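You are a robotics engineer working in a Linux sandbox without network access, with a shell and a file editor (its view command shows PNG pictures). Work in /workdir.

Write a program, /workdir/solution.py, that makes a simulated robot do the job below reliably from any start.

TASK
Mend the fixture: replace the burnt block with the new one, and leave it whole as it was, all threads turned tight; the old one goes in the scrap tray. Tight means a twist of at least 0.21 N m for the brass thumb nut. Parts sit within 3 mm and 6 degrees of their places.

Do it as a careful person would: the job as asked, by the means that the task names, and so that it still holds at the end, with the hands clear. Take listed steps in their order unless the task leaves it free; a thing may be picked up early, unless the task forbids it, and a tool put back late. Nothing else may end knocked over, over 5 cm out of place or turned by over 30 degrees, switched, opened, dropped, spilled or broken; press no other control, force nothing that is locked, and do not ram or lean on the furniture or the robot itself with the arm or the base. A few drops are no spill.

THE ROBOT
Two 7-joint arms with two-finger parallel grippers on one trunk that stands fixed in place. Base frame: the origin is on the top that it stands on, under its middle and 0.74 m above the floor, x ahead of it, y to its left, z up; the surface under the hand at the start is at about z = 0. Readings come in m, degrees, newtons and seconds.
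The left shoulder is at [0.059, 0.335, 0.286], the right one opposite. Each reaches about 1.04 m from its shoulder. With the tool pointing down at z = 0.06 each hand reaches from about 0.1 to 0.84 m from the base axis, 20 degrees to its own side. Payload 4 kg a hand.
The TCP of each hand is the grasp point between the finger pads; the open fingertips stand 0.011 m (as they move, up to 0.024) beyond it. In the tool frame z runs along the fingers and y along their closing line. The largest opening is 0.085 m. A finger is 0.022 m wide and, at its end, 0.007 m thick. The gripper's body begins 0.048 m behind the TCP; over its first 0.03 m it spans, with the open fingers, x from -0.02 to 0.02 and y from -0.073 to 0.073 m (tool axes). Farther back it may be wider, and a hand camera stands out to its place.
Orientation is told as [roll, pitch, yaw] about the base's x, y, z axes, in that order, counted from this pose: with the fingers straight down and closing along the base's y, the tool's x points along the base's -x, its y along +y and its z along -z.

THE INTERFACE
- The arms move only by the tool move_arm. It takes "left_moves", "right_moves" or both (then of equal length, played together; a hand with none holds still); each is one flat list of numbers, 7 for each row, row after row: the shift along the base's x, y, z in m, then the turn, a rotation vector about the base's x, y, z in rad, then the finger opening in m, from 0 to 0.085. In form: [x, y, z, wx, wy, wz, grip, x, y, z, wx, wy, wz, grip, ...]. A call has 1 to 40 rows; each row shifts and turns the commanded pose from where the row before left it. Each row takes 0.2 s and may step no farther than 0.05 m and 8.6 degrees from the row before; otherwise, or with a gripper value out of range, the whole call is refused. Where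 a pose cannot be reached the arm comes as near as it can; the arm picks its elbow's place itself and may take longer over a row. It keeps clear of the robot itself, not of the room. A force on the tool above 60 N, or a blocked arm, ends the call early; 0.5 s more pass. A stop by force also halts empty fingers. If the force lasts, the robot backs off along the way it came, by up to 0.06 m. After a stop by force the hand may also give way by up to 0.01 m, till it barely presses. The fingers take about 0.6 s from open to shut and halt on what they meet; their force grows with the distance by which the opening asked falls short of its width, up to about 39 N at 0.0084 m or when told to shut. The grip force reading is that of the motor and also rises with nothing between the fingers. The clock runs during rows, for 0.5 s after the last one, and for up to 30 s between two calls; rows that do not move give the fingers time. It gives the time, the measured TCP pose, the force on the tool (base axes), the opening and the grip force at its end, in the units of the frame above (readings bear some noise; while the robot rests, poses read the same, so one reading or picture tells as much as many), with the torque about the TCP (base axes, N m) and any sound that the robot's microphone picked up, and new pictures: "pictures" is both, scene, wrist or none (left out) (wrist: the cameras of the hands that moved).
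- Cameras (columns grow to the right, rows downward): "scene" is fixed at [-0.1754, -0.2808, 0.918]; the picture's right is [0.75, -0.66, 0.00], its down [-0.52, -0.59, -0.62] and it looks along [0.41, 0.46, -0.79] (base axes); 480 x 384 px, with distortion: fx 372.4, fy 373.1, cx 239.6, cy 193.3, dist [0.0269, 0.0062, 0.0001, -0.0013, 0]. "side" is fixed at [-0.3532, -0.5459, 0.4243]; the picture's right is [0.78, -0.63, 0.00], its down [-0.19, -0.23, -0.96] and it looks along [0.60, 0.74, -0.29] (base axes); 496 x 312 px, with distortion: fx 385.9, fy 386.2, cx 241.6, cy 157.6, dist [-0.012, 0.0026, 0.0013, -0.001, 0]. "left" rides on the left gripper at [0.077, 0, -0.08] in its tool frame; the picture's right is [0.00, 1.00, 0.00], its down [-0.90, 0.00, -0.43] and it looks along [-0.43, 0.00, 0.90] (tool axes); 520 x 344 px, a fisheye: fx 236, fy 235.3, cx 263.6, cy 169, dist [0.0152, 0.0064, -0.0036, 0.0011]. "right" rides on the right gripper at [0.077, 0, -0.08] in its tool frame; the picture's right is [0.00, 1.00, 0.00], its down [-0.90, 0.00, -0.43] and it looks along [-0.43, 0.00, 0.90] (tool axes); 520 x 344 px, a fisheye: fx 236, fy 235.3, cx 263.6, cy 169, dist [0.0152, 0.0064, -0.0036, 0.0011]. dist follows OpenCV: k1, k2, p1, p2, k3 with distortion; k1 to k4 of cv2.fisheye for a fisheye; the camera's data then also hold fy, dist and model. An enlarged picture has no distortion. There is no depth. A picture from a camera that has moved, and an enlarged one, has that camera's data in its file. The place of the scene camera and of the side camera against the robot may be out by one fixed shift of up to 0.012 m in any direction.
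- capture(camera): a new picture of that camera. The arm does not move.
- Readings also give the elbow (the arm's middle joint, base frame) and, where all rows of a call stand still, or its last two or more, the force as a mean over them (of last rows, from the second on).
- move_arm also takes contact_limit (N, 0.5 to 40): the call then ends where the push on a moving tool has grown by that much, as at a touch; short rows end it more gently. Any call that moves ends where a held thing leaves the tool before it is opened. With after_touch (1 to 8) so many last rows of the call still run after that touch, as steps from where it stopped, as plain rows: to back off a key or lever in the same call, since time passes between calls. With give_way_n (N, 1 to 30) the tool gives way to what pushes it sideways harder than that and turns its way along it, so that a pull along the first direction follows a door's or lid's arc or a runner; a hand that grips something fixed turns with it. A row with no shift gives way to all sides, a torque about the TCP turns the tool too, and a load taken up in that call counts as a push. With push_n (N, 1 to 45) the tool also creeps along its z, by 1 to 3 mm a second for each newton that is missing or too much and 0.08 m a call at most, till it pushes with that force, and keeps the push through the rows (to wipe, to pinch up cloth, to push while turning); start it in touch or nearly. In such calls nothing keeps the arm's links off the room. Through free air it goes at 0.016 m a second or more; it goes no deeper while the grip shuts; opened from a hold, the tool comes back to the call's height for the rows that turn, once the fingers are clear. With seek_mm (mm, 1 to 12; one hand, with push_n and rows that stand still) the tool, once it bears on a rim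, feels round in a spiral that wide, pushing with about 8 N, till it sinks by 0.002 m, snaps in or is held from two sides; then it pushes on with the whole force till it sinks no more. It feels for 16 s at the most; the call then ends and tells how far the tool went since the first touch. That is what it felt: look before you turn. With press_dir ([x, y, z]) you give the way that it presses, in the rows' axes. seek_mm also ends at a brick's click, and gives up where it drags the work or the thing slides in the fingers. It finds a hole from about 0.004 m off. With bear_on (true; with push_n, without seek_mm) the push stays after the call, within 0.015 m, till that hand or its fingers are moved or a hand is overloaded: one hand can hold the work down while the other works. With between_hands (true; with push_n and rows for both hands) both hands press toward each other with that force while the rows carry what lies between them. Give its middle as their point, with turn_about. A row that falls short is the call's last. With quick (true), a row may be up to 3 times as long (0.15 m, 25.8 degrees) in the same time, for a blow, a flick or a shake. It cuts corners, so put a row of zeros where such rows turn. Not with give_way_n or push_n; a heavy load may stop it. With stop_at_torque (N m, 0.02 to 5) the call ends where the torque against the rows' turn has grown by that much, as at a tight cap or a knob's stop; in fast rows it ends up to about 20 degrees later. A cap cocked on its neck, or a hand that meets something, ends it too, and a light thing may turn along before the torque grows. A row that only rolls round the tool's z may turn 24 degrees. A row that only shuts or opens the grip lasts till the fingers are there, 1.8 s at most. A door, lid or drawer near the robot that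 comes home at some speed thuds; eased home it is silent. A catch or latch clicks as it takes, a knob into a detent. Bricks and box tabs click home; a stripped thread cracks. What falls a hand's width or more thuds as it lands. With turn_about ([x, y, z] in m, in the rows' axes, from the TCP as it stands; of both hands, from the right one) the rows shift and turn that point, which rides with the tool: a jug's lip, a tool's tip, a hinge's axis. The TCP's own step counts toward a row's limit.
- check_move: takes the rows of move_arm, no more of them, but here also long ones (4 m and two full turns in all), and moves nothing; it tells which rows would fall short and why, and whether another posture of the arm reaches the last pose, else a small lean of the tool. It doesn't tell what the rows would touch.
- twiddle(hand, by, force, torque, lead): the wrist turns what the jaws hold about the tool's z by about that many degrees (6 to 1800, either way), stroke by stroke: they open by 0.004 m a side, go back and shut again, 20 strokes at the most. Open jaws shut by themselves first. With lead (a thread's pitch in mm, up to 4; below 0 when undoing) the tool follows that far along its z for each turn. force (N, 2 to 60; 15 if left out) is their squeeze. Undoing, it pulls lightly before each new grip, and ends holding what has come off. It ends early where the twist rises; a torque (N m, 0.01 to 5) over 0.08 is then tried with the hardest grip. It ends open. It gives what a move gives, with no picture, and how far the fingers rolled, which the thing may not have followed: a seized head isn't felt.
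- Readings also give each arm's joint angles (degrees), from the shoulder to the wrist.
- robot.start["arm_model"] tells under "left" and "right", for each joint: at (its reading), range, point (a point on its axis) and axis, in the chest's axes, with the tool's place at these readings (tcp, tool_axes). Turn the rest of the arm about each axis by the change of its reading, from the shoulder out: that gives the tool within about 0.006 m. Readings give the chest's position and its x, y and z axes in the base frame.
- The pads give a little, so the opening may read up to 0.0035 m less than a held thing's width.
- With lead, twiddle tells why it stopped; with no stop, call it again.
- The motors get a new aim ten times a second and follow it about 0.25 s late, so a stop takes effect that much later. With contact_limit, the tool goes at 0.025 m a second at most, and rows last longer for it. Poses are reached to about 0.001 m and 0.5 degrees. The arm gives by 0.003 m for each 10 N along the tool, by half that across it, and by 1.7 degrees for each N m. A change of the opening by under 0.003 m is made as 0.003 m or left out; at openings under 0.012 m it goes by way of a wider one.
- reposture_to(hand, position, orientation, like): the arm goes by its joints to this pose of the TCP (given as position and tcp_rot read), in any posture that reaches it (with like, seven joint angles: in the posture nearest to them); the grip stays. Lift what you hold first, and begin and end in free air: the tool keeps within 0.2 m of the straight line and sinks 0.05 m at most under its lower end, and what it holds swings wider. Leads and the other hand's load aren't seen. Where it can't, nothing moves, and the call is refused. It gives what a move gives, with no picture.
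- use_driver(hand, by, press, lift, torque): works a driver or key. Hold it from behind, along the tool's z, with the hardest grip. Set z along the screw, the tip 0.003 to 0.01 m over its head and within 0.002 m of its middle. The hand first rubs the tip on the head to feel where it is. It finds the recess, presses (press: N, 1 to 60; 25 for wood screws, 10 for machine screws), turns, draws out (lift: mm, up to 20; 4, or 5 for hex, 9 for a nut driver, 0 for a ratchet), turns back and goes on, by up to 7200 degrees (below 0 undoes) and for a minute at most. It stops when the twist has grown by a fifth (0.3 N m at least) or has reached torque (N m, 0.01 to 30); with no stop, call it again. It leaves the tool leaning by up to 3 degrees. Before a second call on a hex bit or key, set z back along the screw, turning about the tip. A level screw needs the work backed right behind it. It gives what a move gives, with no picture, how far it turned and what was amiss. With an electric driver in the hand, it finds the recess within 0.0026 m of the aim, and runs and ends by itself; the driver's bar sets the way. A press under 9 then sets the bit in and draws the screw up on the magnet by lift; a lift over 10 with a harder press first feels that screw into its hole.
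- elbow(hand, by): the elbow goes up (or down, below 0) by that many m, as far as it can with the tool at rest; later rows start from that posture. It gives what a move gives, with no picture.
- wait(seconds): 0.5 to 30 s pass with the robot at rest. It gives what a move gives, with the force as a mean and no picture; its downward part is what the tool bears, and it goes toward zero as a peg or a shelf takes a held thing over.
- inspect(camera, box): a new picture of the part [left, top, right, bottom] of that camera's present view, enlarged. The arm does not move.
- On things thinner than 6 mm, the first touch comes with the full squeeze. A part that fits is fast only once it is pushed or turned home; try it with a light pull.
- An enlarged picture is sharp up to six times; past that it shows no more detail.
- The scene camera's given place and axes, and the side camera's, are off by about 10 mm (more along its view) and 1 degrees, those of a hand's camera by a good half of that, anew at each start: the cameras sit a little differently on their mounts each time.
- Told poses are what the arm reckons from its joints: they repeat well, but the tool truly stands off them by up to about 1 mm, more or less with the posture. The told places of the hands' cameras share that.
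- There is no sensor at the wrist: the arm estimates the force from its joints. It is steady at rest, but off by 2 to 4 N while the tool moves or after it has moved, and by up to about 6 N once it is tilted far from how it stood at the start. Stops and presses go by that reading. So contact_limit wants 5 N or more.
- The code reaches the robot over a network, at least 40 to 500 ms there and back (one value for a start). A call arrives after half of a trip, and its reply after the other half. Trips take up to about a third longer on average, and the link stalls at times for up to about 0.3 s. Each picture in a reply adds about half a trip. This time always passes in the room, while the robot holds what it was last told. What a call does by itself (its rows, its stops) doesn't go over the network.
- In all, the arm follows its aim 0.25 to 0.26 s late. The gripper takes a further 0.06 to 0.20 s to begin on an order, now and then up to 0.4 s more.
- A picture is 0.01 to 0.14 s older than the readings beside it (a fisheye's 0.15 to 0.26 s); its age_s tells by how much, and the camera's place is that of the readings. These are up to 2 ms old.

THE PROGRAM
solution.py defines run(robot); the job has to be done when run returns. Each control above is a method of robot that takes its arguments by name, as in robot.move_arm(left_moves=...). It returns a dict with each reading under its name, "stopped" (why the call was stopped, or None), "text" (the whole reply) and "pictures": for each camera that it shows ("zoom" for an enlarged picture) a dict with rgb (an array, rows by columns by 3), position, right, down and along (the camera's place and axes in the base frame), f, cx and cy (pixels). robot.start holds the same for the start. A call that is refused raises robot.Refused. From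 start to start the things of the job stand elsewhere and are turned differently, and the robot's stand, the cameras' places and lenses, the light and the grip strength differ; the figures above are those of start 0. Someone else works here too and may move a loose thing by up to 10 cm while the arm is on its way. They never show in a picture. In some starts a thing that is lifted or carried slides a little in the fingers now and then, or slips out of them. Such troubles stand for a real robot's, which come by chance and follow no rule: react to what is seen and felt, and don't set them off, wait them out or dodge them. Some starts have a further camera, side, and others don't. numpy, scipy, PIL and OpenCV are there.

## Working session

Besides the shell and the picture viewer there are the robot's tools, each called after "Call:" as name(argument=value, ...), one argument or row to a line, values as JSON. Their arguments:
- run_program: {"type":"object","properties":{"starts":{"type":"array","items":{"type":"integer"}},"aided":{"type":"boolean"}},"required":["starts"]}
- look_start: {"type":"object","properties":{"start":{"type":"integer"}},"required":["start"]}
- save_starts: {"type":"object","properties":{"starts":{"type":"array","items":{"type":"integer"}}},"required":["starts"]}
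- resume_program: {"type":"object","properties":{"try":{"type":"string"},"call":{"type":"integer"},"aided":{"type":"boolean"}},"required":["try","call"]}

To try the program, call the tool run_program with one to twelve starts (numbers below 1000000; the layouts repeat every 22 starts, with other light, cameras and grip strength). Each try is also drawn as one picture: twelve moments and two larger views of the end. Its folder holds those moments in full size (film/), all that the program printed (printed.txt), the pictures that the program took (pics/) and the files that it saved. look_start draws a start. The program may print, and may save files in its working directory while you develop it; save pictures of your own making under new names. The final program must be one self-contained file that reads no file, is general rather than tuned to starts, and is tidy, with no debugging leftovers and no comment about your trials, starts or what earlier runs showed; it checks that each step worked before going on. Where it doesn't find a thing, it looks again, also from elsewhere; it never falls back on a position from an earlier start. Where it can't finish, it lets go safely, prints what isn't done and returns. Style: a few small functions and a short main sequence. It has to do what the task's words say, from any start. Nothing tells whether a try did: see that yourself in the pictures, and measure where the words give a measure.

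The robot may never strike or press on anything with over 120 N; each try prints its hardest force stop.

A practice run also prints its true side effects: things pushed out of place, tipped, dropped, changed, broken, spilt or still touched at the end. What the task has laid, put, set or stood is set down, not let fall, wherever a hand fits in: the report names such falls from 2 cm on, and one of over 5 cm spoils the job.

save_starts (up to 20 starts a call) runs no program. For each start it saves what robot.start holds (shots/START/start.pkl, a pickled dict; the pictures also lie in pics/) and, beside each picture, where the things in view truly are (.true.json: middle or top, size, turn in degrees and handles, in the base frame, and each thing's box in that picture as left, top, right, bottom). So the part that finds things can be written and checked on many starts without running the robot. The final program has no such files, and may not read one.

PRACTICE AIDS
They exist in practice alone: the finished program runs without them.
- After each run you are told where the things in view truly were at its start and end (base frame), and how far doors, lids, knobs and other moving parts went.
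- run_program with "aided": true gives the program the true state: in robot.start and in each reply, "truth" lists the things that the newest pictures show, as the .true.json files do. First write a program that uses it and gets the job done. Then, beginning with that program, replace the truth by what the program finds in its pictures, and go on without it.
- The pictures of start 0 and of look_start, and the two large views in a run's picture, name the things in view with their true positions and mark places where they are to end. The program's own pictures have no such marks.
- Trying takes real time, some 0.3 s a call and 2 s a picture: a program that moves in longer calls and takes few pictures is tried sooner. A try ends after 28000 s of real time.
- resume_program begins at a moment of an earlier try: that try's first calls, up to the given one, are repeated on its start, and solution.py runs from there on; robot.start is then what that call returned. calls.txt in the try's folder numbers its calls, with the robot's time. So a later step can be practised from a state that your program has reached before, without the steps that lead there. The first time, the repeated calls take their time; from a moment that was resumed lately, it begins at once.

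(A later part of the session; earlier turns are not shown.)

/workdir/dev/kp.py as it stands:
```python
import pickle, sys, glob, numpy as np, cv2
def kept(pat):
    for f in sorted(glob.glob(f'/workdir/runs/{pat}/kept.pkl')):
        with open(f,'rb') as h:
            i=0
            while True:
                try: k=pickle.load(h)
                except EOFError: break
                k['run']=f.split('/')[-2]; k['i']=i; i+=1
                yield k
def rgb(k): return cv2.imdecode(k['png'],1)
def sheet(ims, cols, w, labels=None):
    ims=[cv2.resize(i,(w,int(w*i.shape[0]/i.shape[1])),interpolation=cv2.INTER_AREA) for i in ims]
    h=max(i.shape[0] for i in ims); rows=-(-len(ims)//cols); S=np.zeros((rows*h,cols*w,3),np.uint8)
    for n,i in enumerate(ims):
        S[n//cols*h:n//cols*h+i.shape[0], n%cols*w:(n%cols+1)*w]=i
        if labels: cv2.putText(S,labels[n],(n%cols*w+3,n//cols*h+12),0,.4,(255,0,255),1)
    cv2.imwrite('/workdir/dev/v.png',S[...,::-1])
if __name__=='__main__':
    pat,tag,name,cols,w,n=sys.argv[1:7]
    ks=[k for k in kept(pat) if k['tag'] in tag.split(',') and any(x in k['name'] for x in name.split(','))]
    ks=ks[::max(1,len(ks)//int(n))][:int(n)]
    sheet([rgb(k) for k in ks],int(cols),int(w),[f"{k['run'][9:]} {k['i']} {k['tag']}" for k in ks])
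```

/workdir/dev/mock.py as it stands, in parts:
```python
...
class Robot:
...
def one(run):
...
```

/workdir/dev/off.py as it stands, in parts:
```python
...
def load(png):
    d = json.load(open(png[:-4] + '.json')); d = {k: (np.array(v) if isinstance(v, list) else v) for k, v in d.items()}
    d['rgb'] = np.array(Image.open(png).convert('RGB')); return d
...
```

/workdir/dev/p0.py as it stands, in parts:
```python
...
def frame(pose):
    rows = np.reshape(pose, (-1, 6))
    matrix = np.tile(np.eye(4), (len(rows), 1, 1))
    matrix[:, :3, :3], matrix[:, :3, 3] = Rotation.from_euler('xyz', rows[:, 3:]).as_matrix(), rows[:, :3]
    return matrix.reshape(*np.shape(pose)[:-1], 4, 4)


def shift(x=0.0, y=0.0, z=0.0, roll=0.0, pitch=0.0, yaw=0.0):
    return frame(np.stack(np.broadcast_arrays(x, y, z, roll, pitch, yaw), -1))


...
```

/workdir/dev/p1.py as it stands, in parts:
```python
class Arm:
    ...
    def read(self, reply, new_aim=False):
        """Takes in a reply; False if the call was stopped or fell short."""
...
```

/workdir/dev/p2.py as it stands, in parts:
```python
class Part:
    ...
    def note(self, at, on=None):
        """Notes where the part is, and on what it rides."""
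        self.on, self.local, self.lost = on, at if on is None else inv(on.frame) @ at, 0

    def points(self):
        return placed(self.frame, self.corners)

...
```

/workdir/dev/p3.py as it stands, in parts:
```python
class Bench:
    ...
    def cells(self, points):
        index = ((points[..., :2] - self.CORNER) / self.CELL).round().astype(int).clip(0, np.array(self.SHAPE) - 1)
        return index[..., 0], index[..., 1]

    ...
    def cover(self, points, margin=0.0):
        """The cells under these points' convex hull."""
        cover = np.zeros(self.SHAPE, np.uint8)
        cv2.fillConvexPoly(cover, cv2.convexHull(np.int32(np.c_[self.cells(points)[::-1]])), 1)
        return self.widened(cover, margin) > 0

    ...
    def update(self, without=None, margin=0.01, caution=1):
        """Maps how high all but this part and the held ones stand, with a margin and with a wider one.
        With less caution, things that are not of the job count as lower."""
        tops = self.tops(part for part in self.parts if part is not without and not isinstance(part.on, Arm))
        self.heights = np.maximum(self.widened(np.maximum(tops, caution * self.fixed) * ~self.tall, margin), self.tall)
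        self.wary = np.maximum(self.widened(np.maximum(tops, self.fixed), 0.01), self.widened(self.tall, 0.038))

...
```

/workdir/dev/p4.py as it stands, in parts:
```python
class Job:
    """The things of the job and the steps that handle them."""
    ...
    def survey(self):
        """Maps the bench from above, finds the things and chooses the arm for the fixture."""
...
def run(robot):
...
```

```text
truly, at the end (base frame, m): fixture base middle [0.216, 0.128, 0.071], turned -109.0 degrees; new block middle [0.216, 0.128, 0.067], turned -109.0 degrees; blue nest plate middle [0.216, 0.128, 0.083], turned -108.0 degrees; black spacer middle [0.241, 0.199, 0.1], turned -62.0 degrees; black spacer middle [0.193, 0.057, 0.1], turned -110.0 degrees; press bar middle [0.216, 0.129, 0.112], turned -109.0 degrees; brass thumb nut middle [0.24, 0.199, 0.133], turned 11.0 degrees; brass thumb nut middle [0.192, 0.057, 0.133], turned 142.0 degrees; burnt block middle [0.236, -0.18, 0.019], turned 180.0 degrees; scrap tray top [0.235, -0.21, 0.004], turned -90.0 degrees; top right small parts cabinet drawer middle [0.565, -0.246, 0.558], slid to 0.0 (shut 0.0, open 0.125); second right small parts cabinet drawer middle [0.565, -0.246, 0.485], slid to 0.0 (shut 0.0, open 0.125); top third small parts cabinet drawer middle [0.565, -0.149, 0.558], slid to 0.0 (shut 0.0, open 0.125); second third small parts cabinet drawer middle [0.565, -0.149, 0.485], slid to 0.0 (shut 0.0, open 0.125); third right small parts cabinet drawer middle [0.565, -0.246, 0.412], slid to 0.0 (shut 0.0, open 0.125); top second small parts cabinet drawer middle [0.565, -0.052, 0.558], slid to 0.0 (shut 0.0, open 0.125)
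truly, parts that move: bottom second small parts cabinet drawer slides from 0 (shut) to 125 (open) mm: 0 at the start, 0 to 0 on the way, 0 at the end; third second small parts cabinet drawer slides from 0 (shut) to 125 (open) mm: 0 at the start, 0 to 0 on the way, 0 at the end; bottom left small parts cabinet drawer slides from 0 (shut) to 125 (open) mm: 0 at the start, 0 to 0 on the way, 0 at the end; third left small parts cabinet drawer slides from 0 (shut) to 125 (open) mm: 0 at the start, 0 to 0 on the way, 0 at the end; second second small parts cabinet drawer slides from 0 (shut) to 125 (open) mm: 0 at the start, 0 to 0 on the way, 0 at the end; bottom third small parts cabinet drawer slides from 0 (shut) to 125 (open) mm: 0 at the start, 0 to 0 on the way, 0 at the end; second right small parts cabinet drawer slides from 0 (shut) to 125 (open) mm: 0 at the start, 0 to 0 on the way, 0 at the end; third right small parts cabinet drawer slides from 0 (shut) to 125 (open) mm: 0 at the start, 0 to 0 on the way, 0 at the end

start 238: the program ran to its end; ended at 1622 s after 658 calls; force stops 0; side effects: none; picture: runs/039_start238/film.png
truly, at the start (base frame, m): fixture base middle [0.151, 0.589, 0.071], turned -141.0 degrees; new block middle [0.012, 0.212, 0.015], turned -127.0 degrees; blue nest plate middle [0.151, 0.589, 0.083], turned -141.0 degrees; black spacer middle [0.209, 0.636, 0.1], turned -141.0 degrees; black spacer middle [0.093, 0.541, 0.1], turned -141.0 degrees; press bar middle [0.151, 0.589, 0.112], turned -141.0 degrees; brass thumb nut middle [0.209, 0.636, 0.133], turned -141.0 degrees; brass thumb nut middle [0.093, 0.541, 0.133], turned -141.0 degrees; burnt block middle [0.151, 0.589, 0.067], turned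 -141.0 degrees; scrap tray top [0.185, 0.14, 0.004], turned -90.0 degrees; bottom right small parts cabinet drawer middle [0.515, 0.104, 0.339], slid to 0.0 (shut 0.0, open 0.125); bottom third small parts cabinet drawer middle [0.515, 0.201, 0.339], slid to 0.0 (shut 0.0, open 0.125); second right small parts cabinet drawer middle [0.515, 0.104, 0.485], slid to 0.0 (shut 0.0, open 0.125); third third small parts cabinet drawer middle [0.515, 0.201, 0.412], slid to 0.0 (shut 0.0, open 0.125); second third small parts cabinet drawer middle [0.515, 0.201, 0.485], slid to 0.0 (shut 0.0, open 0.125); top right small parts cabinet drawer middle [0.515, 0.104, 0.558], slid to 0.0 (shut 0.0, open 0.125)
truly, at the end (base frame, m): fixture base middle [0.15, 0.589, 0.071], turned -141.0 degrees; new block middle [0.151, 0.589, 0.067], turned 39.0 degrees; blue nest plate middle [0.15, 0.588, 0.083], turned -141.0 degrees; black spacer middle [0.208, 0.637, 0.1], turned -75.0 degrees; black spacer middle [0.092, 0.541, 0.1], turned -139.0 degrees; press bar middle [0.15, 0.588, 0.112], turned -141.0 degrees; brass thumb nut middle [0.209, 0.636, 0.133], turned 92.0 degrees; brass thumb nut middle [0.092, 0.541, 0.133], turned 114.0 degrees; burnt block middle [0.186, 0.126, 0.019], turned 90.0 degrees; scrap tray top [0.185, 0.14, 0.004], turned -90.0 degrees; top second small parts cabinet drawer middle [0.515, 0.298, 0.558], slid to 0.0 (shut 0.0, open 0.125); top left small parts cabinet drawer middle [0.515, 0.395, 0.558], slid to 0.0 (shut 0.0, open 0.125); top third small parts cabinet drawer middle [0.515, 0.201, 0.558], slid to 0.0 (shut 0.0, open 0.125); second second small parts cabinet drawer middle [0.515, 0.298, 0.485], slid to 0.0 (shut 0.0, open 0.125); second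 left small parts cabinet drawer middle [0.515, 0.395, 0.485], slid to 0.0 (shut 0.0, open 0.125); second third small parts cabinet drawer middle [0.515, 0.201, 0.485], slid to 0.0 (shut 0.0, open 0.125)
truly, parts that move: bottom right small parts cabinet drawer slides from 0 (shut) to 125 (open) mm: 0 at the start, 0 to 0 on the way, 0 at the end; bottom third small parts cabinet drawer slides from 0 (shut) to 125 (open) mm: 0 at the start, 0 to 0 on the way, 0 at the end; second right small parts cabinet drawer slides from 0 (shut) to 125 (open) mm: 0 at the start, 0 to 0 on the way, 0 at the end; third third small parts cabinet drawer slides from 0 (shut) to 125 (open) mm: 0 at the start, 0 to 0 on the way, 0 at the end; second third small parts cabinet drawer slides from 0 (shut) to 125 (open) mm: 0 at the start, 0 to 0 on the way, 0 at the end; top right small parts cabinet drawer slides from 0 (shut) to 125 (open) mm: 0 at the start, 0 to 0 on the way, 0 at the end; second second small parts cabinet drawer slides from 0 (shut) to 125 (open) mm: 0 at the start, 0 to 0 on the way, 0 at the end; third second small parts cabinet drawer slides from 0 (shut) to 125 (open) mm: 0 at the start, 0 to 0 on the way, 0 at the end

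start 239: the program ran to its end; ended at 1694 s after 687 calls; force stops 0; side effects: none; picture: runs/039_start239/film.png
truly, at the start (base frame, m): fixture base middle [0.167, 0.029, 0.071], turned -119.0 degrees; new block middle [0.08, -0.208, 0.015], turned -110.0 degrees; blue nest plate middle [0.167, 0.029, 0.083], turned -119.0 degrees; black spacer middle [0.204, 0.095, 0.1], turned -119.0 degrees; black spacer middle [0.131, -0.037, 0.1], turned -119.0 degrees; press bar middle [0.167, 0.029, 0.112], turned -119.0 degrees; brass thumb nut middle [0.204, 0.095, 0.133], turned -119.0 degrees; brass thumb nut middle [0.131, -0.037, 0.133], turned -119.0 degrees; burnt block middle [0.167, 0.029, 0.067], turned -119.0 degrees; scrap tray top [0.235, -0.21, 0.004], turned -90.0 degrees; bottom right small parts cabinet drawer middle [0.565, -0.246, 0.339], slid to 0.0 (shut 0.0, open 0.125); bottom third small parts cabinet drawer middle [0.565, -0.149, 0.339], slid to 0.0 (shut 0.0, open 0.125); third right small parts cabinet drawer middle [0.565, -0.246, 0.412], slid to 0.0 (shut 0.0, open 0.125); third third small parts cabinet drawer middle [0.565, -0.149, 0.412], slid to 0.0 (shut 0.0, open 0.125); third left small parts cabinet drawer middle [0.565, 0.045, 0.412], slid to 0.0 (shut 0.0, open 0.125); bottom second small parts cabinet drawer middle [0.565, -0.052, 0.339], slid to 0.0 (shut 0.0, open 0.125)
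truly, at the end (base frame, m): fixture base middle [0.167, 0.029, 0.071], turned -119.0 degrees; new block middle [0.167, 0.028, 0.067], turned 61.0 degrees; blue nest plate middle [0.167, 0.028, 0.083], turned -119.0 degrees; black spacer middle [0.204, 0.094, 0.1], turned -74.0 degrees; black spacer middle [0.132, -0.037, 0.1], turned -178.0 degrees; press bar middle [0.167, 0.029, 0.112], turned -119.0 degrees; brass thumb nut middle [0.204, 0.095, 0.133], turned 119.0 degrees; brass thumb nut middle [0.131, -0.037, 0.133], turned -18.0 degrees; burnt block middle [0.235, -0.181, 0.019], turned -180.0 degrees; scrap tray top [0.235, -0.21, 0.004], turned -90.0 degrees; top right small parts cabinet drawer middle [0.565, -0.246, 0.558], slid to 0.0 (shut 0.0, open 0.125); second right small parts cabinet drawer middle [0.565, -0.246, 0.485], slid to 0.0 (shut 0.0, open 0.125); top third small parts cabinet drawer middle [0.565, -0.149, 0.558], slid to 0.0 (shut 0.0, open 0.125); second third small parts cabinet drawer middle [0.565, -0.149, 0.485], slid to 0.0 (shut 0.0, open 0.125); third right small parts cabinet drawer middle [0.565, -0.246, 0.412], slid to 0.0 (shut 0.0, open 0.125); top second small parts cabinet drawer middle [0.565, -0.052, 0.558], slid to 0.0 (shut 0.0, open 0.125)
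truly, parts that move: bottom right small parts cabinet drawer slides from 0 (shut) to 125 (open) mm: 0 at the start, 0 to 0 on the way, 0 at the end; bottom third small parts cabinet drawer slides from 0 (shut) to 125 (open) mm: 0 at the start, 0 to 0 on the way, 0 at the end; third right small parts cabinet drawer slides from 0 (shut) to 125 (open) mm: 0 at the start, 0 to 0 on the way, 0 at the end; third third small parts cabinet drawer slides from 0 (shut) to 125 (open) mm: 0 at the start, 0 to 0 on the way, 0 at the end; third left small parts cabinet drawer slides from 0 (shut) to 125 (open) mm: 0 at the start, 0 to 0 on the way, 0 at the end; bottom second small parts cabinet drawer slides from 0 (shut) to 125 (open) mm: 0 at the start, 0 to 0 on the way, 0 at the end; second right small parts cabinet drawer slides from 0 (shut) to 125 (open) mm: 0 at the start, 0 to 0 on the way, 0 at the end; top right small parts cabinet drawer slides from 0 (shut) to 125 (open) mm: 0 at the start, 0 to 0 on the way, 0 at the end

start 240: the program ran to its end; ended at 1691 s after 717 calls; force stops 0; side effects: none; picture: runs/039_start240/film.png
truly, at the start (base frame, m): fixture base middle [0.161, 0.076, 0.071], turned -108.0 degrees; new block middle [0.082, -0.143, 0.015], turned -40.0 degrees; blue nest plate middle [0.161, 0.076, 0.083], turned -108.0 degrees; black spacer middle [0.184, 0.148, 0.1], turned -108.0 degrees; black spacer middle [0.137, 0.005, 0.1], turned -108.0 degrees; press bar middle [0.161, 0.076, 0.112], turned -108.0 degrees; brass thumb nut middle [0.184, 0.148, 0.133], turned -108.0 degrees; brass thumb nut middle [0.137, 0.005, 0.133], turned -108.0 degrees; burnt block middle [0.161, 0.076, 0.067], turned -108.0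 degrees; scrap tray top [0.235, -0.26, 0.004], turned -90.0 degrees; bottom third small parts cabinet drawer middle [0.565, -0.198, 0.339], slid to 0.0 (shut 0.0, open 0.125); third third small parts cabinet drawer middle [0.565, -0.198, 0.412], slid to 0.0 (shut 0.0, open 0.125); bottom second small parts cabinet drawer middle [0.565, -0.101, 0.339], slid to 0.0 (shut 0.0, open 0.125); third second small parts cabinet drawer middle [0.565, -0.101, 0.412], slid to 0.0 (shut 0.0, open 0.125); second third small parts cabinet drawer middle [0.565, -0.198, 0.485], slid to 0.0 (shut 0.0, open 0.125); bottom right small parts cabinet drawer middle [0.565, -0.295, 0.339], slid to 0.0 (shut 0.0, open 0.125)
truly, at the end (base frame, m): fixture base middle [0.161, 0.076, 0.071], turned -108.0 degrees; new block middle [0.161, 0.076, 0.067], turned 72.0 degrees; blue nest plate middle [0.161, 0.076, 0.083], turned -108.0 degrees; black spacer middle [0.137, 0.005, 0.1], turned -73.0 degrees; press bar middle [0.161, 0.076, 0.112], turned -108.0 degrees; brass thumb nut middle [0.184, 0.147, 0.133], turned 148.0 degrees; brass thumb nut middle [0.138, 0.005, 0.133], turned -32.0 degrees; burnt block middle [0.234, -0.247, 0.019], turned -90.0 degrees; scrap tray top [0.235, -0.26, 0.004], turned -90.0 degrees; top right small parts cabinet drawer middle [0.565, -0.295, 0.558], slid to 0.0 (shut 0.0, open 0.125); top third small parts cabinet drawer middle [0.565, -0.198, 0.558], slid to 0.0 (shut 0.0, open 0.125); second right small parts cabinet drawer middle [0.565, -0.295, 0.485], slid to 0.0 (shut 0.0, open 0.125); second third small parts cabinet drawer middle [0.565, -0.198, 0.485], slid to 0.0 (shut 0.0, open 0.125); top second small parts cabinet drawer middle [0.565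, -0.101, 0.558], slid to 0.0 (shut 0.0, open 0.125); third right small parts cabinet drawer middle [0.565, -0.295, 0.412], slid to 0.0 (shut 0.0, open 0.125); third third small parts cabinet drawer middle [0.565, -0.198, 0.412], slid to 0.0 (shut 0.0, open 0.125)
truly, parts that move: bottom third small parts cabinet drawer slides from 0 (shut) to 125 (open) mm: 0 at the start, 0 to 0 on the way, 0 at the end; third third small parts cabinet drawer slides from 0 (shut) to 125 (open) mm: 0 at the start, 0 to 0 on the way, 0 at the end; bottom second small parts cabinet drawer slides from 0 (shut) to 125 (open) mm: 0 at the start, 0 to 0 on the way, 0 at the end; third second small parts cabinet drawer slides from 0 (shut) to 125 (open) mm: 0 at the start, 0 to 0 on the way, 0 at the end; second third small parts cabinet drawer slides from 0 (shut) to 125 (open) mm: 0 at the start, 0 to 0 on the way, 0 at the end; bottom right small parts cabinet drawer slides from 0 (shut) to 125 (open) mm: 0 at the start, 0 to 0 on the way, 0 at the end; second right small parts cabinet drawer slides from 0 (shut) to 125 (open) mm: 0 at the start, 0 to 0 on the way, 0 at the end; third right small parts cabinet drawer slides from 0 (shut) to 125 (open) mm: 0 at the start, 0 to 0 on the way, 0 at the end

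start 241: the program ran to its end; ended at 1379 s after 601 calls; force stops 0; side effects: none; picture: runs/039_start241/film.png
truly, at the start (base frame, m): fixture base middle [0.273, 0.135, 0.071], turned -87.0 degrees; new block middle [0.029, -0.159, 0.015], turned -26.0 degrees; blue nest plate middle [0.273, 0.135, 0.083], turned -87.0 degrees; black spacer middle [0.276, 0.06, 0.1], turned -87.0 degrees; press bar middle [0.273, 0.135, 0.112], turned -87.0 degrees; brass thumb nut middle [0.269, 0.209, 0.133], turned -87.0 degrees; brass thumb nut middle [0.276, 0.06, 0.133], turned -87.0 degrees; burnt block middle [0.273, 0.135, 0.067], turned -87.0 degrees; scrap tray top [0.235, -0.21, 0.004], turned -90.0 degrees; bottom second small parts cabinet drawer middle [0.565, -0.051, 0.339], slid to 0.0 (shut 0.0, open 0.125); third second small parts cabinet drawer middle [0.565, -0.051, 0.412], slid to 0.0 (shut 0.0, open 0.125); bottom third small parts cabinet drawer middle [0.565, -0.148, 0.339], slid to 0.0 (shut 0.0, open 0.125); third third small parts cabinet drawer middle [0.565, -0.148, 0.412], slid to 0.0 (shut 0.0, open 0.125); bottom left small parts cabinet drawer middle [0.565, 0.046, 0.339], slid to 0.0 (shut 0.0, open 0.125); third left small parts cabinet drawer middle [0.565, 0.046, 0.412], slid to 0.0 (shut 0.0, open 0.125); second second small parts cabinet drawer middle [0.565, -0.051, 0.485], slid to 0.0 (shut 0.0, open 0.125)
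truly, at the end (base frame, m): fixture base middle [0.273, 0.134, 0.071], turned -87.0 degrees; new block middle [0.273, 0.134, 0.067], turned 93.0 degrees; blue nest plate middle [0.274, 0.134, 0.083], turned -87.0 degrees; press bar middle [0.273, 0.135, 0.112], turned -87.0 degrees; brass thumb nut middle [0.269, 0.209, 0.133], turned 144.0 degrees; brass thumb nut middle [0.277, 0.06, 0.133], turned -146.0 degrees; burnt block middle [0.236, -0.195, 0.019], turned -120.0 degrees; scrap tray top [0.235, -0.21, 0.004], turned -90.0 degrees; top right small parts cabinet drawer middle [0.565, -0.245, 0.558], slid to 0.0 (shut 0.0, open 0.125); second right small parts cabinet drawer middle [0.565, -0.245, 0.485], slid to 0.0 (shut 0.0, open 0.125); top third small parts cabinet drawer middle [0.565, -0.148, 0.558], slid to 0.0 (shut 0.0, open 0.125); second third small parts cabinet drawer middle [0.565, -0.148, 0.485], slid to 0.0 (shut 0.0, open 0.125); third right small parts cabinet drawer middle [0.565, -0.245, 0.412], slid to 0.0 (shut 0.0, open 0.125); top second small parts cabinet drawer middle [0.565, -0.051, 0.558], slid to 0.0 (shut 0.0, open 0.125); top left small parts cabinet drawer middle [0.565, 0.046, 0.558], slid to 0.0 (shut 0.0, open 0.125); third third small parts cabinet drawer middle [0.565, -0.148, 0.412], slid to 0.0 (shut 0.0, open 0.125)
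truly, parts that move: bottom second small parts cabinet drawer slides from 0 (shut) to 125 (open) mm: 0 at the start, 0 to 0 on the way, 0 at the end; third second small parts cabinet drawer slides from 0 (shut) to 125 (open) mm: 0 at the start, 0 to 0 on the way, 0 at the end; bottom third small parts cabinet drawer slides from 0 (shut) to 125 (open) mm: 0 at the start, 0 to 0 on the way, 0 at the end; third third small parts cabinet drawer slides from 0 (shut) to 125 (open) mm: 0 at the start, 0 to 0 on the way, 0 at the end; bottom left small parts cabinet drawer slides from 0 (shut) to 125 (open) mm: 0 at the start, 0 to 0 on the way, 0 at the end; third left small parts cabinet drawer slides from 0 (shut) to 125 (open) mm: 0 at the start, 0 to 0 on the way, 0 at the end; second second small parts cabinet drawer slides from 0 (shut) to 125 (open) mm: 0 at the start, 0 to 0 on the way, 0 at the end; second right small parts cabinet drawer slides from 0 (shut) to 125 (open) mm: 0 at the start, 0 to 0 on the way, 0 at the end

start 242: the program ran to its end; ended at 2320 s after 1130 calls; force stops 0; side effects: none; picture: runs/039_start242/film.png
truly, at the start (base frame, m): fixture base middle [0.221, 0.25, 0.071], turned -114.0 degrees; new block middle [0.059, -0.102, 0.015], turned -37.0 degrees; blue nest plate middle [0.22, 0.25, 0.083], turned -114.0 degrees; black spacer middle [0.251, 0.319, 0.1], turned -114.0 degrees; black spacer middle [0.19, 0.181, 0.1], turned -114.0 degrees; press bar middle [0.22, 0.25, 0.112], turned -114.0 degrees; brass thumb nut middle [0.251, 0.319, 0.133], turned -114.0 degrees; brass thumb nut middle [0.19, 0.181, 0.133], turned -114.0 degrees; burnt block middle [0.22, 0.25, 0.067], turned -114.0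 degrees; scrap tray top [0.235, -0.16, 0.004], turned -90.0 degrees; bottom second small parts cabinet drawer middle [0.565, -0.002, 0.339], slid to 0.0 (shut 0.0, open 0.125); third second small parts cabinet drawer middle [0.565, -0.002, 0.412], slid to 0.0 (shut 0.0, open 0.125); bottom left small parts cabinet drawer middle [0.565, 0.095, 0.339], slid to 0.0 (shut 0.0, open 0.125); third left small parts cabinet drawer middle [0.565, 0.095, 0.412], slid to 0.0 (shut 0.0, open 0.125); bottom third small parts cabinet drawer middle [0.565, -0.099, 0.339], slid to 0.0 (shut 0.0, open 0.125); third third small parts cabinet drawer middle [0.565, -0.099, 0.412], slid to 0.0 (shut 0.0, open 0.125)
truly, at the end (base frame, m): fixture base middle [0.22, 0.25, 0.071], turned -114.0 degrees; new block middle [0.221, 0.25, 0.067], turned 66.0 degrees; blue nest plate middle [0.221, 0.25, 0.083], turned -114.0 degrees; black spacer middle [0.251, 0.319, 0.1], turned -112.0 degrees; black spacer middle [0.191, 0.182, 0.1], turned -114.0 degrees; press bar middle [0.221, 0.25, 0.112], turned -114.0 degrees; brass thumb nut middle [0.238, 0.375, 0.013], turned -162.0 degrees; brass thumb nut middle [0.19, 0.181, 0.14], turned 156.0 degrees; burnt block middle [0.235, -0.128, 0.019], turned -180.0 degrees; scrap tray top [0.235, -0.16, 0.004], turned -90.0 degrees; leaflet middle [0.457, 0.213, 0.133], turned -91.0 degrees; top right small parts cabinet drawer middle [0.565, -0.196, 0.558], slid to 0.0 (shut 0.0, open 0.125); second right small parts cabinet drawer middle [0.565, -0.196, 0.485], slid to 0.0 (shut 0.0, open 0.125); top third small parts cabinet drawer middle [0.565, -0.099, 0.558], slid to 0.0 (shut 0.0, open 0.125); third right small parts cabinet drawer middle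 [0.565, -0.196, 0.412], slid to 0.0 (shut 0.0, open 0.125); second third small parts cabinet drawer middle [0.565, -0.099, 0.485], slid to 0.0 (shut 0.0, open 0.125)
truly, parts that move: bottom second small parts cabinet drawer slides from 0 (shut) to 125 (open) mm: 0 at the start, 0 to 0 on the way, 0 at the end; third second small parts cabinet drawer slides from 0 (shut) to 125 (open) mm: 0 at the start, 0 to 0 on the way, 0 at the end; bottom left small parts cabinet drawer slides from 0 (shut) to 125 (open) mm: 0 at the start, 0 to 0 on the way, 0 at the end; third left small parts cabinet drawer slides from 0 (shut) to 125 (open) mm: 0 at the start, 0 to 0 on the way, 0 at the end; bottom third small parts cabinet drawer slides from 0 (shut) to 125 (open) mm: 0 at the start, 0 to 0 on the way, 0 at the end; third third small parts cabinet drawer slides from 0 (shut) to 125 (open) mm: 0 at the start, 0 to 0 on the way, 0 at the end; second right small parts cabinet drawer slides from 0 (shut) to 125 (open) mm: 0 at the start, 0 to 0 on the way, 0 at the end; third right small parts cabinet drawer slides from 0 (shut) to 125 (open) mm: 0 at the start, 0 to 0 on the way, 0 at the end
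Stopped: there is no way to move the thumb nut. Not done: fit the thumb nut, tighten the thumb nut, tighten the thumb nut
```

View /workdir/runs/039_start242/film.png

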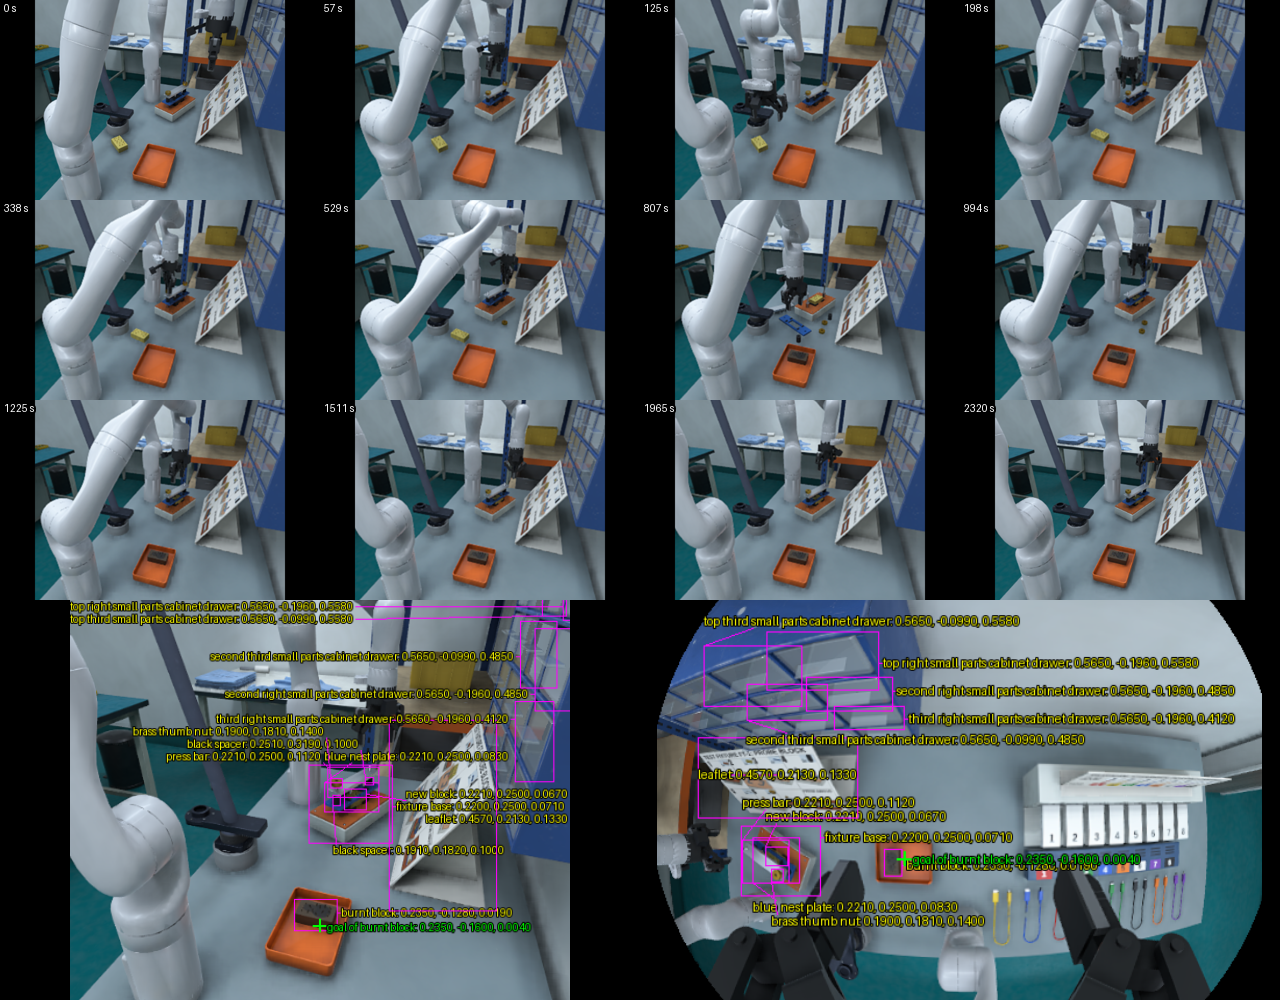

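```bash
cd /workdir; ls runs/039_start242; sed -n 1,5p runs/039_start242/calls.txt | cut -c1-300; for d in runs/039_*; do echo $d $(grep -c -i "left the tool" $d/calls.txt) $(grep -c twiddle $d/calls.txt); done; cat dev/pics.py; cat dev/fail.py | head -30
```

```text
calls.txt
film
film.png
pics
printed.txt
solution.py
1 5.4 s move_arm
2 8.4 s reposture_to
3 8.5 s capture
4 14.4 s move_arm
5 16.7 s reposture_to
runs/039_start231 0 16
runs/039_start232 0 16
runs/039_start233 0 16
runs/039_start234 0 16
runs/039_start235 0 16
runs/039_start236 0 17
runs/039_start237 0 16
runs/039_start238 0 16
runs/039_start239 0 16
runs/039_start240 0 16
runs/039_start241 0 17
runs/039_start242 0 0
import sys,glob,cv2,numpy as np
fs=sorted(glob.glob(sys.argv[1]+'/pics/*.png'))[int(sys.argv[2]):int(sys.argv[3])]
ims=[]
for f in fs:
    im=cv2.imread(f); s=180/im.shape[0]; im=cv2.resize(im,None,fx=s,fy=s)
    c=np.zeros((180,200,3),np.uint8); w=min(200,im.shape[1]); x=(im.shape[1]-w)//2; c[:,:w]=im[:,x:x+w]
    cv2.putText(c,f.split('/')[-1][:-4],(2,12),0,0.4,(0,0,255),1); ims.append(c)
while len(ims)%8: ims.append(np.zeros((180,200,3),np.uint8))
cv2.imwrite('/workdir/dev/v.png',np.vstack([np.hstack(ims[i:i+8]) for i in range(0,len(ims),8)]))
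"""Sets up the state at the last find of a run and asks the planner."""
import sys; sys.argv, ARGS = sys.argv[:1], sys.argv[1:]
exec(open('/workdir/dev/mock.py').read().split("def one(run)")[0])
import kp
def setup(run, which=-1):
    start=int(run.split('start')[1]); r=Robot(run,start); job=Job(r); r.job=job; job.survey()
    k=[k for k in kp.kept(run) if k['tag']=='find'][which]
    for a in job.arms: a.calibrated=True
    for p,(name,F,me,onbase) in zip(job.bench.parts,k['parts']):
        assert p.name==name
        if p is not job.base and not onbase: p.note(F)
        elif p is job.base: p.note(F)
        if me: part=p
    job.arm=job.main
    return job,part,k
def options(job,part):
    out=[]
    for lie in part.lies:
        for arms in ([job.main],[]):
            out.append(job.plan(part,job.spots(part,lie,arms)) is not None)
    return ''.join('01'[o] for o in out)
def picture(job,part,name):
    b=job.bench; b.update(part,0.0025); im=np.dstack([np.clip(b.heights/0.15,0,1)*255,b.bare*120,(b.heights>0)*90]).astype(np.uint8)
    im[b.cover(part.points())]=255,255,0; im[(b.ceiling<1)&(b.heights==0)]//=2
    i,j=b.cells(part.frame[:3,3]); i0=max(i-70,0); j0=max(j-70,0)
    return cv2.resize(np.pad(im,((0,80),(0,80),(0,0)))[i0:i0+140,j0:j0+140][::-1,::-1],None,fx=2,fy=2,interpolation=0)
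if __name__=='__main__':
    ims=[]
    for run in ARGS:
        job,part,k=setup(run); print(run,part.name,pose_of(part.frame).round(3),options(job,part)); ims.append(picture(job,part,run))
```

```bash
cd /workdir; ls runs/039_start242/pics/*.png | wc -l; n=$(ls runs/039_start242/pics/*.png | wc -l); python3 dev/pics.py runs/039_start242 $((n-150)) $((n-102)); awk '{print $1,$2,$4}' runs/039_start242/calls.txt | grep -n -E "capture" | awk '{printf "%s@%s ", $1,$2}' | cut -c1-1500
```

```text
219
3:3@8.5 6:6@16.9 539:539@1104.3 544:544@1112.8 549:549@1121.2 565:565@1156.5 570:570@1164.7 575:575@1172.8 594:594@1207.9 599:599@1217.3 605:605@1227.1 633:633@1292.4 638:638@1303.1 644:644@1316.2 661:661@1353.5 665:665@1360.1 670:670@1368.2 686:686@1402.2 690:690@1409.5 694:694@1416.1 716:716@1466.8 720:720@1473.4 724:724@1480.7 745:745@1530.7 748:748@1536.7 753:753@1545.2 768:768@1580.5 771:771@1586.4 776:776@1595.1 791:791@1626.8 795:795@1635.2 800:800@1643.4 816:816@1681.5 819:819@1687.5 824:824@1696.3 838:838@1726.8 841:841@1732.7 846:846@1741.2 869:869@1791.0 874:874@1799.5 879:879@1807.7 894:894@1840.1 898:898@1847.0 903:903@1855.8 919:919@1892.7 924:924@1901.2 928:928@1908.0 944:944@1942.9 947:947@1948.8 952:952@1957.5 966:966@1987.0 970:970@1993.6 976:976@2004.1 992:992@2037.2 995:995@2043.0 999:999@2050.3 1014:1014@2082.8 1017:1017@2088.6 1022:1022@2096.9 1037:1037@2128.4 1040:1040@2134.3 1045:1045@2142.7 1060:1060@2175.5 1065:1065@2185.9 1069:1069@2193.0 1083:1083@2223.1 1087:1087@2229.6 1091:1091@2236.7 1107:1107@2274.6 1112:1112@2282.8 1117:1117@2290.9 
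```

View /workdir/dev/v.png

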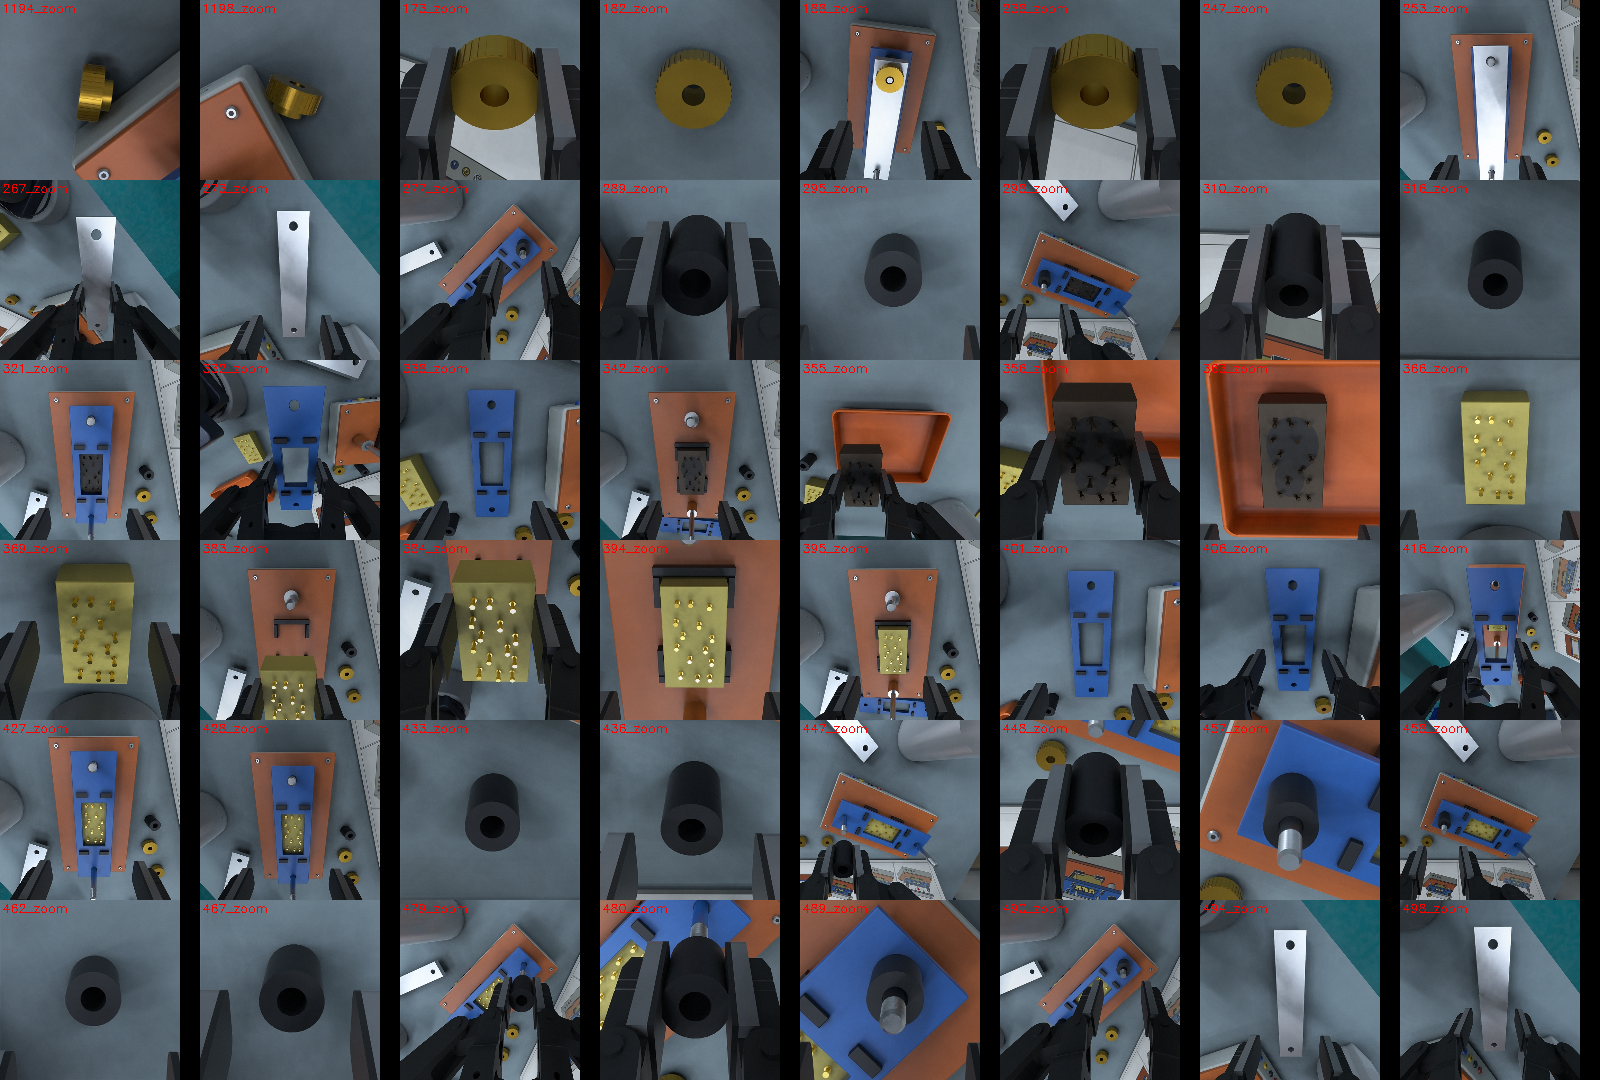

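```bash
cd /workdir/dev; cat off.py; sed -n 80,120p mock.py; ls ../runs/039_start242/pics/*.png | sed 's/.*\///' | sort -n | head -8 | tr '\n' ' '; ls ../runs/039_start242/pics/*.png | sed 's/.*\///' | sort -n | sed -n 60,110p | tr '\n' ' '
```

```text
"""offline helpers"""
import json, glob, pickle, os, sys
import numpy as np, cv2
from PIL import Image
np.set_printoptions(suppress=True, linewidth=200, precision=3)
def load(png):
    d = json.load(open(png[:-4] + '.json')); d = {k: (np.array(v) if isinstance(v, list) else v) for k, v in d.items()}
    d['rgb'] = np.array(Image.open(png).convert('RGB')); return d
def truth(s):
    T = {}
    for c in ['scene', 'side', 'left', 'right']:
        try: d = json.load(open(f'/workdir/shots/{s%22}/pics/000_{c}.true.json'))
        except Exception: continue
        for t in d['things']: T[t['name']] = t
    return T
def pics(run, kind): return sorted(glob.glob(f'/workdir/runs/{run}/pics/*_{kind}.png'))
def log(*a): print(*a)
    with contextlib.redirect_stdout(out):
        try: globals()['run'](r)
        except Exception as e: print(repr(e)[:100],[(f.name,f.lineno) for f in traceback.extract_tb(e.__traceback__)][-3:])
    errs.append([round(np.degrees(pose_of(p.local)[5])) for p in (r.job.plate,r.job.bar)]); errs.append([int(l.split()[1]) for l in LOG if l.startswith('plan')][:7])
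    b=r.job.bench; b.update(); im=np.dstack([np.clip(b.heights/0.15,0,1)*255,b.bare*120,(b.heights>0)*90]).astype(np.uint8)[::-1,::-1][20:260,20:620]; Image.fromarray(im).save(f'/tmp/mock{start:02d}.png')
    open(f'/tmp/mock{start}.txt','w').write('\n'.join(LOG))
    plans=[l.split() for l in LOG if l.startswith('plan')]
    tilts=[round(np.degrees(max(abs(float(v)) for v in re.findall(r'-?\d+\.\d*',l)[3:5]+re.findall(r'-?\d+\.\d*',l)[9:11]))) if 'from' in l else '-' for l in LOG if l.startswith('plan')]
    return f"{start} {''.join(l[2][0] for l in plans)} {[t for t in tilts if t]} {errs} {r.events[:5]} rc {len(r.dev)} {max(r.dev)*1000:.0f} {[l for l in LOG if l.startswith('main')][0][:7]} {out.getvalue().strip()} cpu {time.time()-t0:.0f}"
if __name__=='__main__':
    runs=[os.path.basename(d) for a in sys.argv[1:] for d in sorted(glob.glob('/workdir/runs/'+a))]
    with Pool(2,maxtasksperchild=1) as p:
        for o in p.imap(one,runs): print(o)
000_left.png 000_right.png 000_scene.png 000_side.png 004_left.png 008_right.png 018_zoom.png 025_zoom.png 462_zoom.png 467_zoom.png 479_zoom.png 480_zoom.png 489_zoom.png 490_zoom.png 494_zoom.png 498_zoom.png 511_zoom.png 522_zoom.png 523_zoom.png 528_zoom.png 532_zoom.png 542_zoom.png 543_zoom.png 551_zoom.png 552_zoom.png 562_zoom.png 567_zoom.png 580_zoom.png 581_zoom.png 588_zoom.png 595_right.png 600_right.png 605_right.png 607_zoom.png 612_zoom.png 617_zoom.png 621_right.png 627_right.png 632_right.png 635_zoom.png 641_zoom.png 647_zoom.png 651_right.png 656_right.png 663_right.png 666_zoom.png 672_zoom.png 678_zoom.png 692_left.png 697_left.png 703_left.png 706_zoom.png 711_zoom.png 716_zoom.png 720_left.png 725_left.png 730_left.png 732_zoom.png 736_zoom.png 
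```

```bash
cd /workdir/dev; cat > st242.py <<'E'
import sys; sys.argv=sys.argv[:1]
exec(open('/workdir/dev/mock.py').read().split("def one(run)")[0])
def setup(run, base, tray, burnt=None):
    start=int(run.split('start')[1]); r=Robot(run,start); job=Job(r); r.job=job; job.survey()
    for a in job.arms: a.calibrated=True
    job.base.note(shift(*base[:2],0.052,yaw=np.radians(base[2]))); job.tray.note(shift(*tray[:2],0.015,yaw=np.radians(tray[2])))
    job.new.note(job.base.frame@job.new.seat,job.base); job.burnt.note(job.tray.frame,job.tray)
    job.arm=job.main
    return job
def picture(job,part,n=70,f=4):
    b=job.bench; b.update(part,0.0025); im=np.dstack([np.clip(b.heights/0.15,0,1)*255,b.bare*120,(b.heights>0)*90]).astype(np.uint8)
    im[b.cover(part.points())]=255,255,0; im[(b.ceiling<1)]//=2; im[b.ceiling<0,2]=255
    i,j=b.cells(part.frame[:3,3]); i0=max(i-n,0); j0=max(j-n,0)
    return cv2.resize(np.pad(im,((0,80),(0,80),(0,0)))[i0:i0+2*n,j0:j0+2*n][::-1,::-1],None,fx=f,fy=f,interpolation=0)
if __name__=='__main__':
    job=setup('039_start242',(0.2205,0.25,-114),(0.235,-0.16,-90)); nut=job.nuts[0]
    nut.note(shift(0.238,0.375,yaw=np.radians(-162))@nut.lies[1]); b=job.bench
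    print(job.main.side, b.places[b.bare,1].max(), b.places[b.ceiling>=0,1].max())
    im=picture(job,nut); L=load('/workdir/runs/039_start242/pics/004_left.png')['rgb']; L2=load('/workdir/runs/039_start242/pics/692_left.png')['rgb'];L3=load('/workdir/runs/039_start242/pics/703_left.png')['rgb']; L4=load('/workdir/runs/039_start242/pics/697_left.png')['rgb']
    out=np.zeros((688,1600,3),np.uint8); out[:560,:560]=im; out[:344,560:1080]=L; out[344:,560:1080]=L2; out[:344,1080:]=L3; out[344:,1080:]=L4
    Image.fromarray(out).save('/workdir/dev/v.png')
E
python3 st242.py
```

```text
right 0.5599999999999999 0.5599999999999999
```

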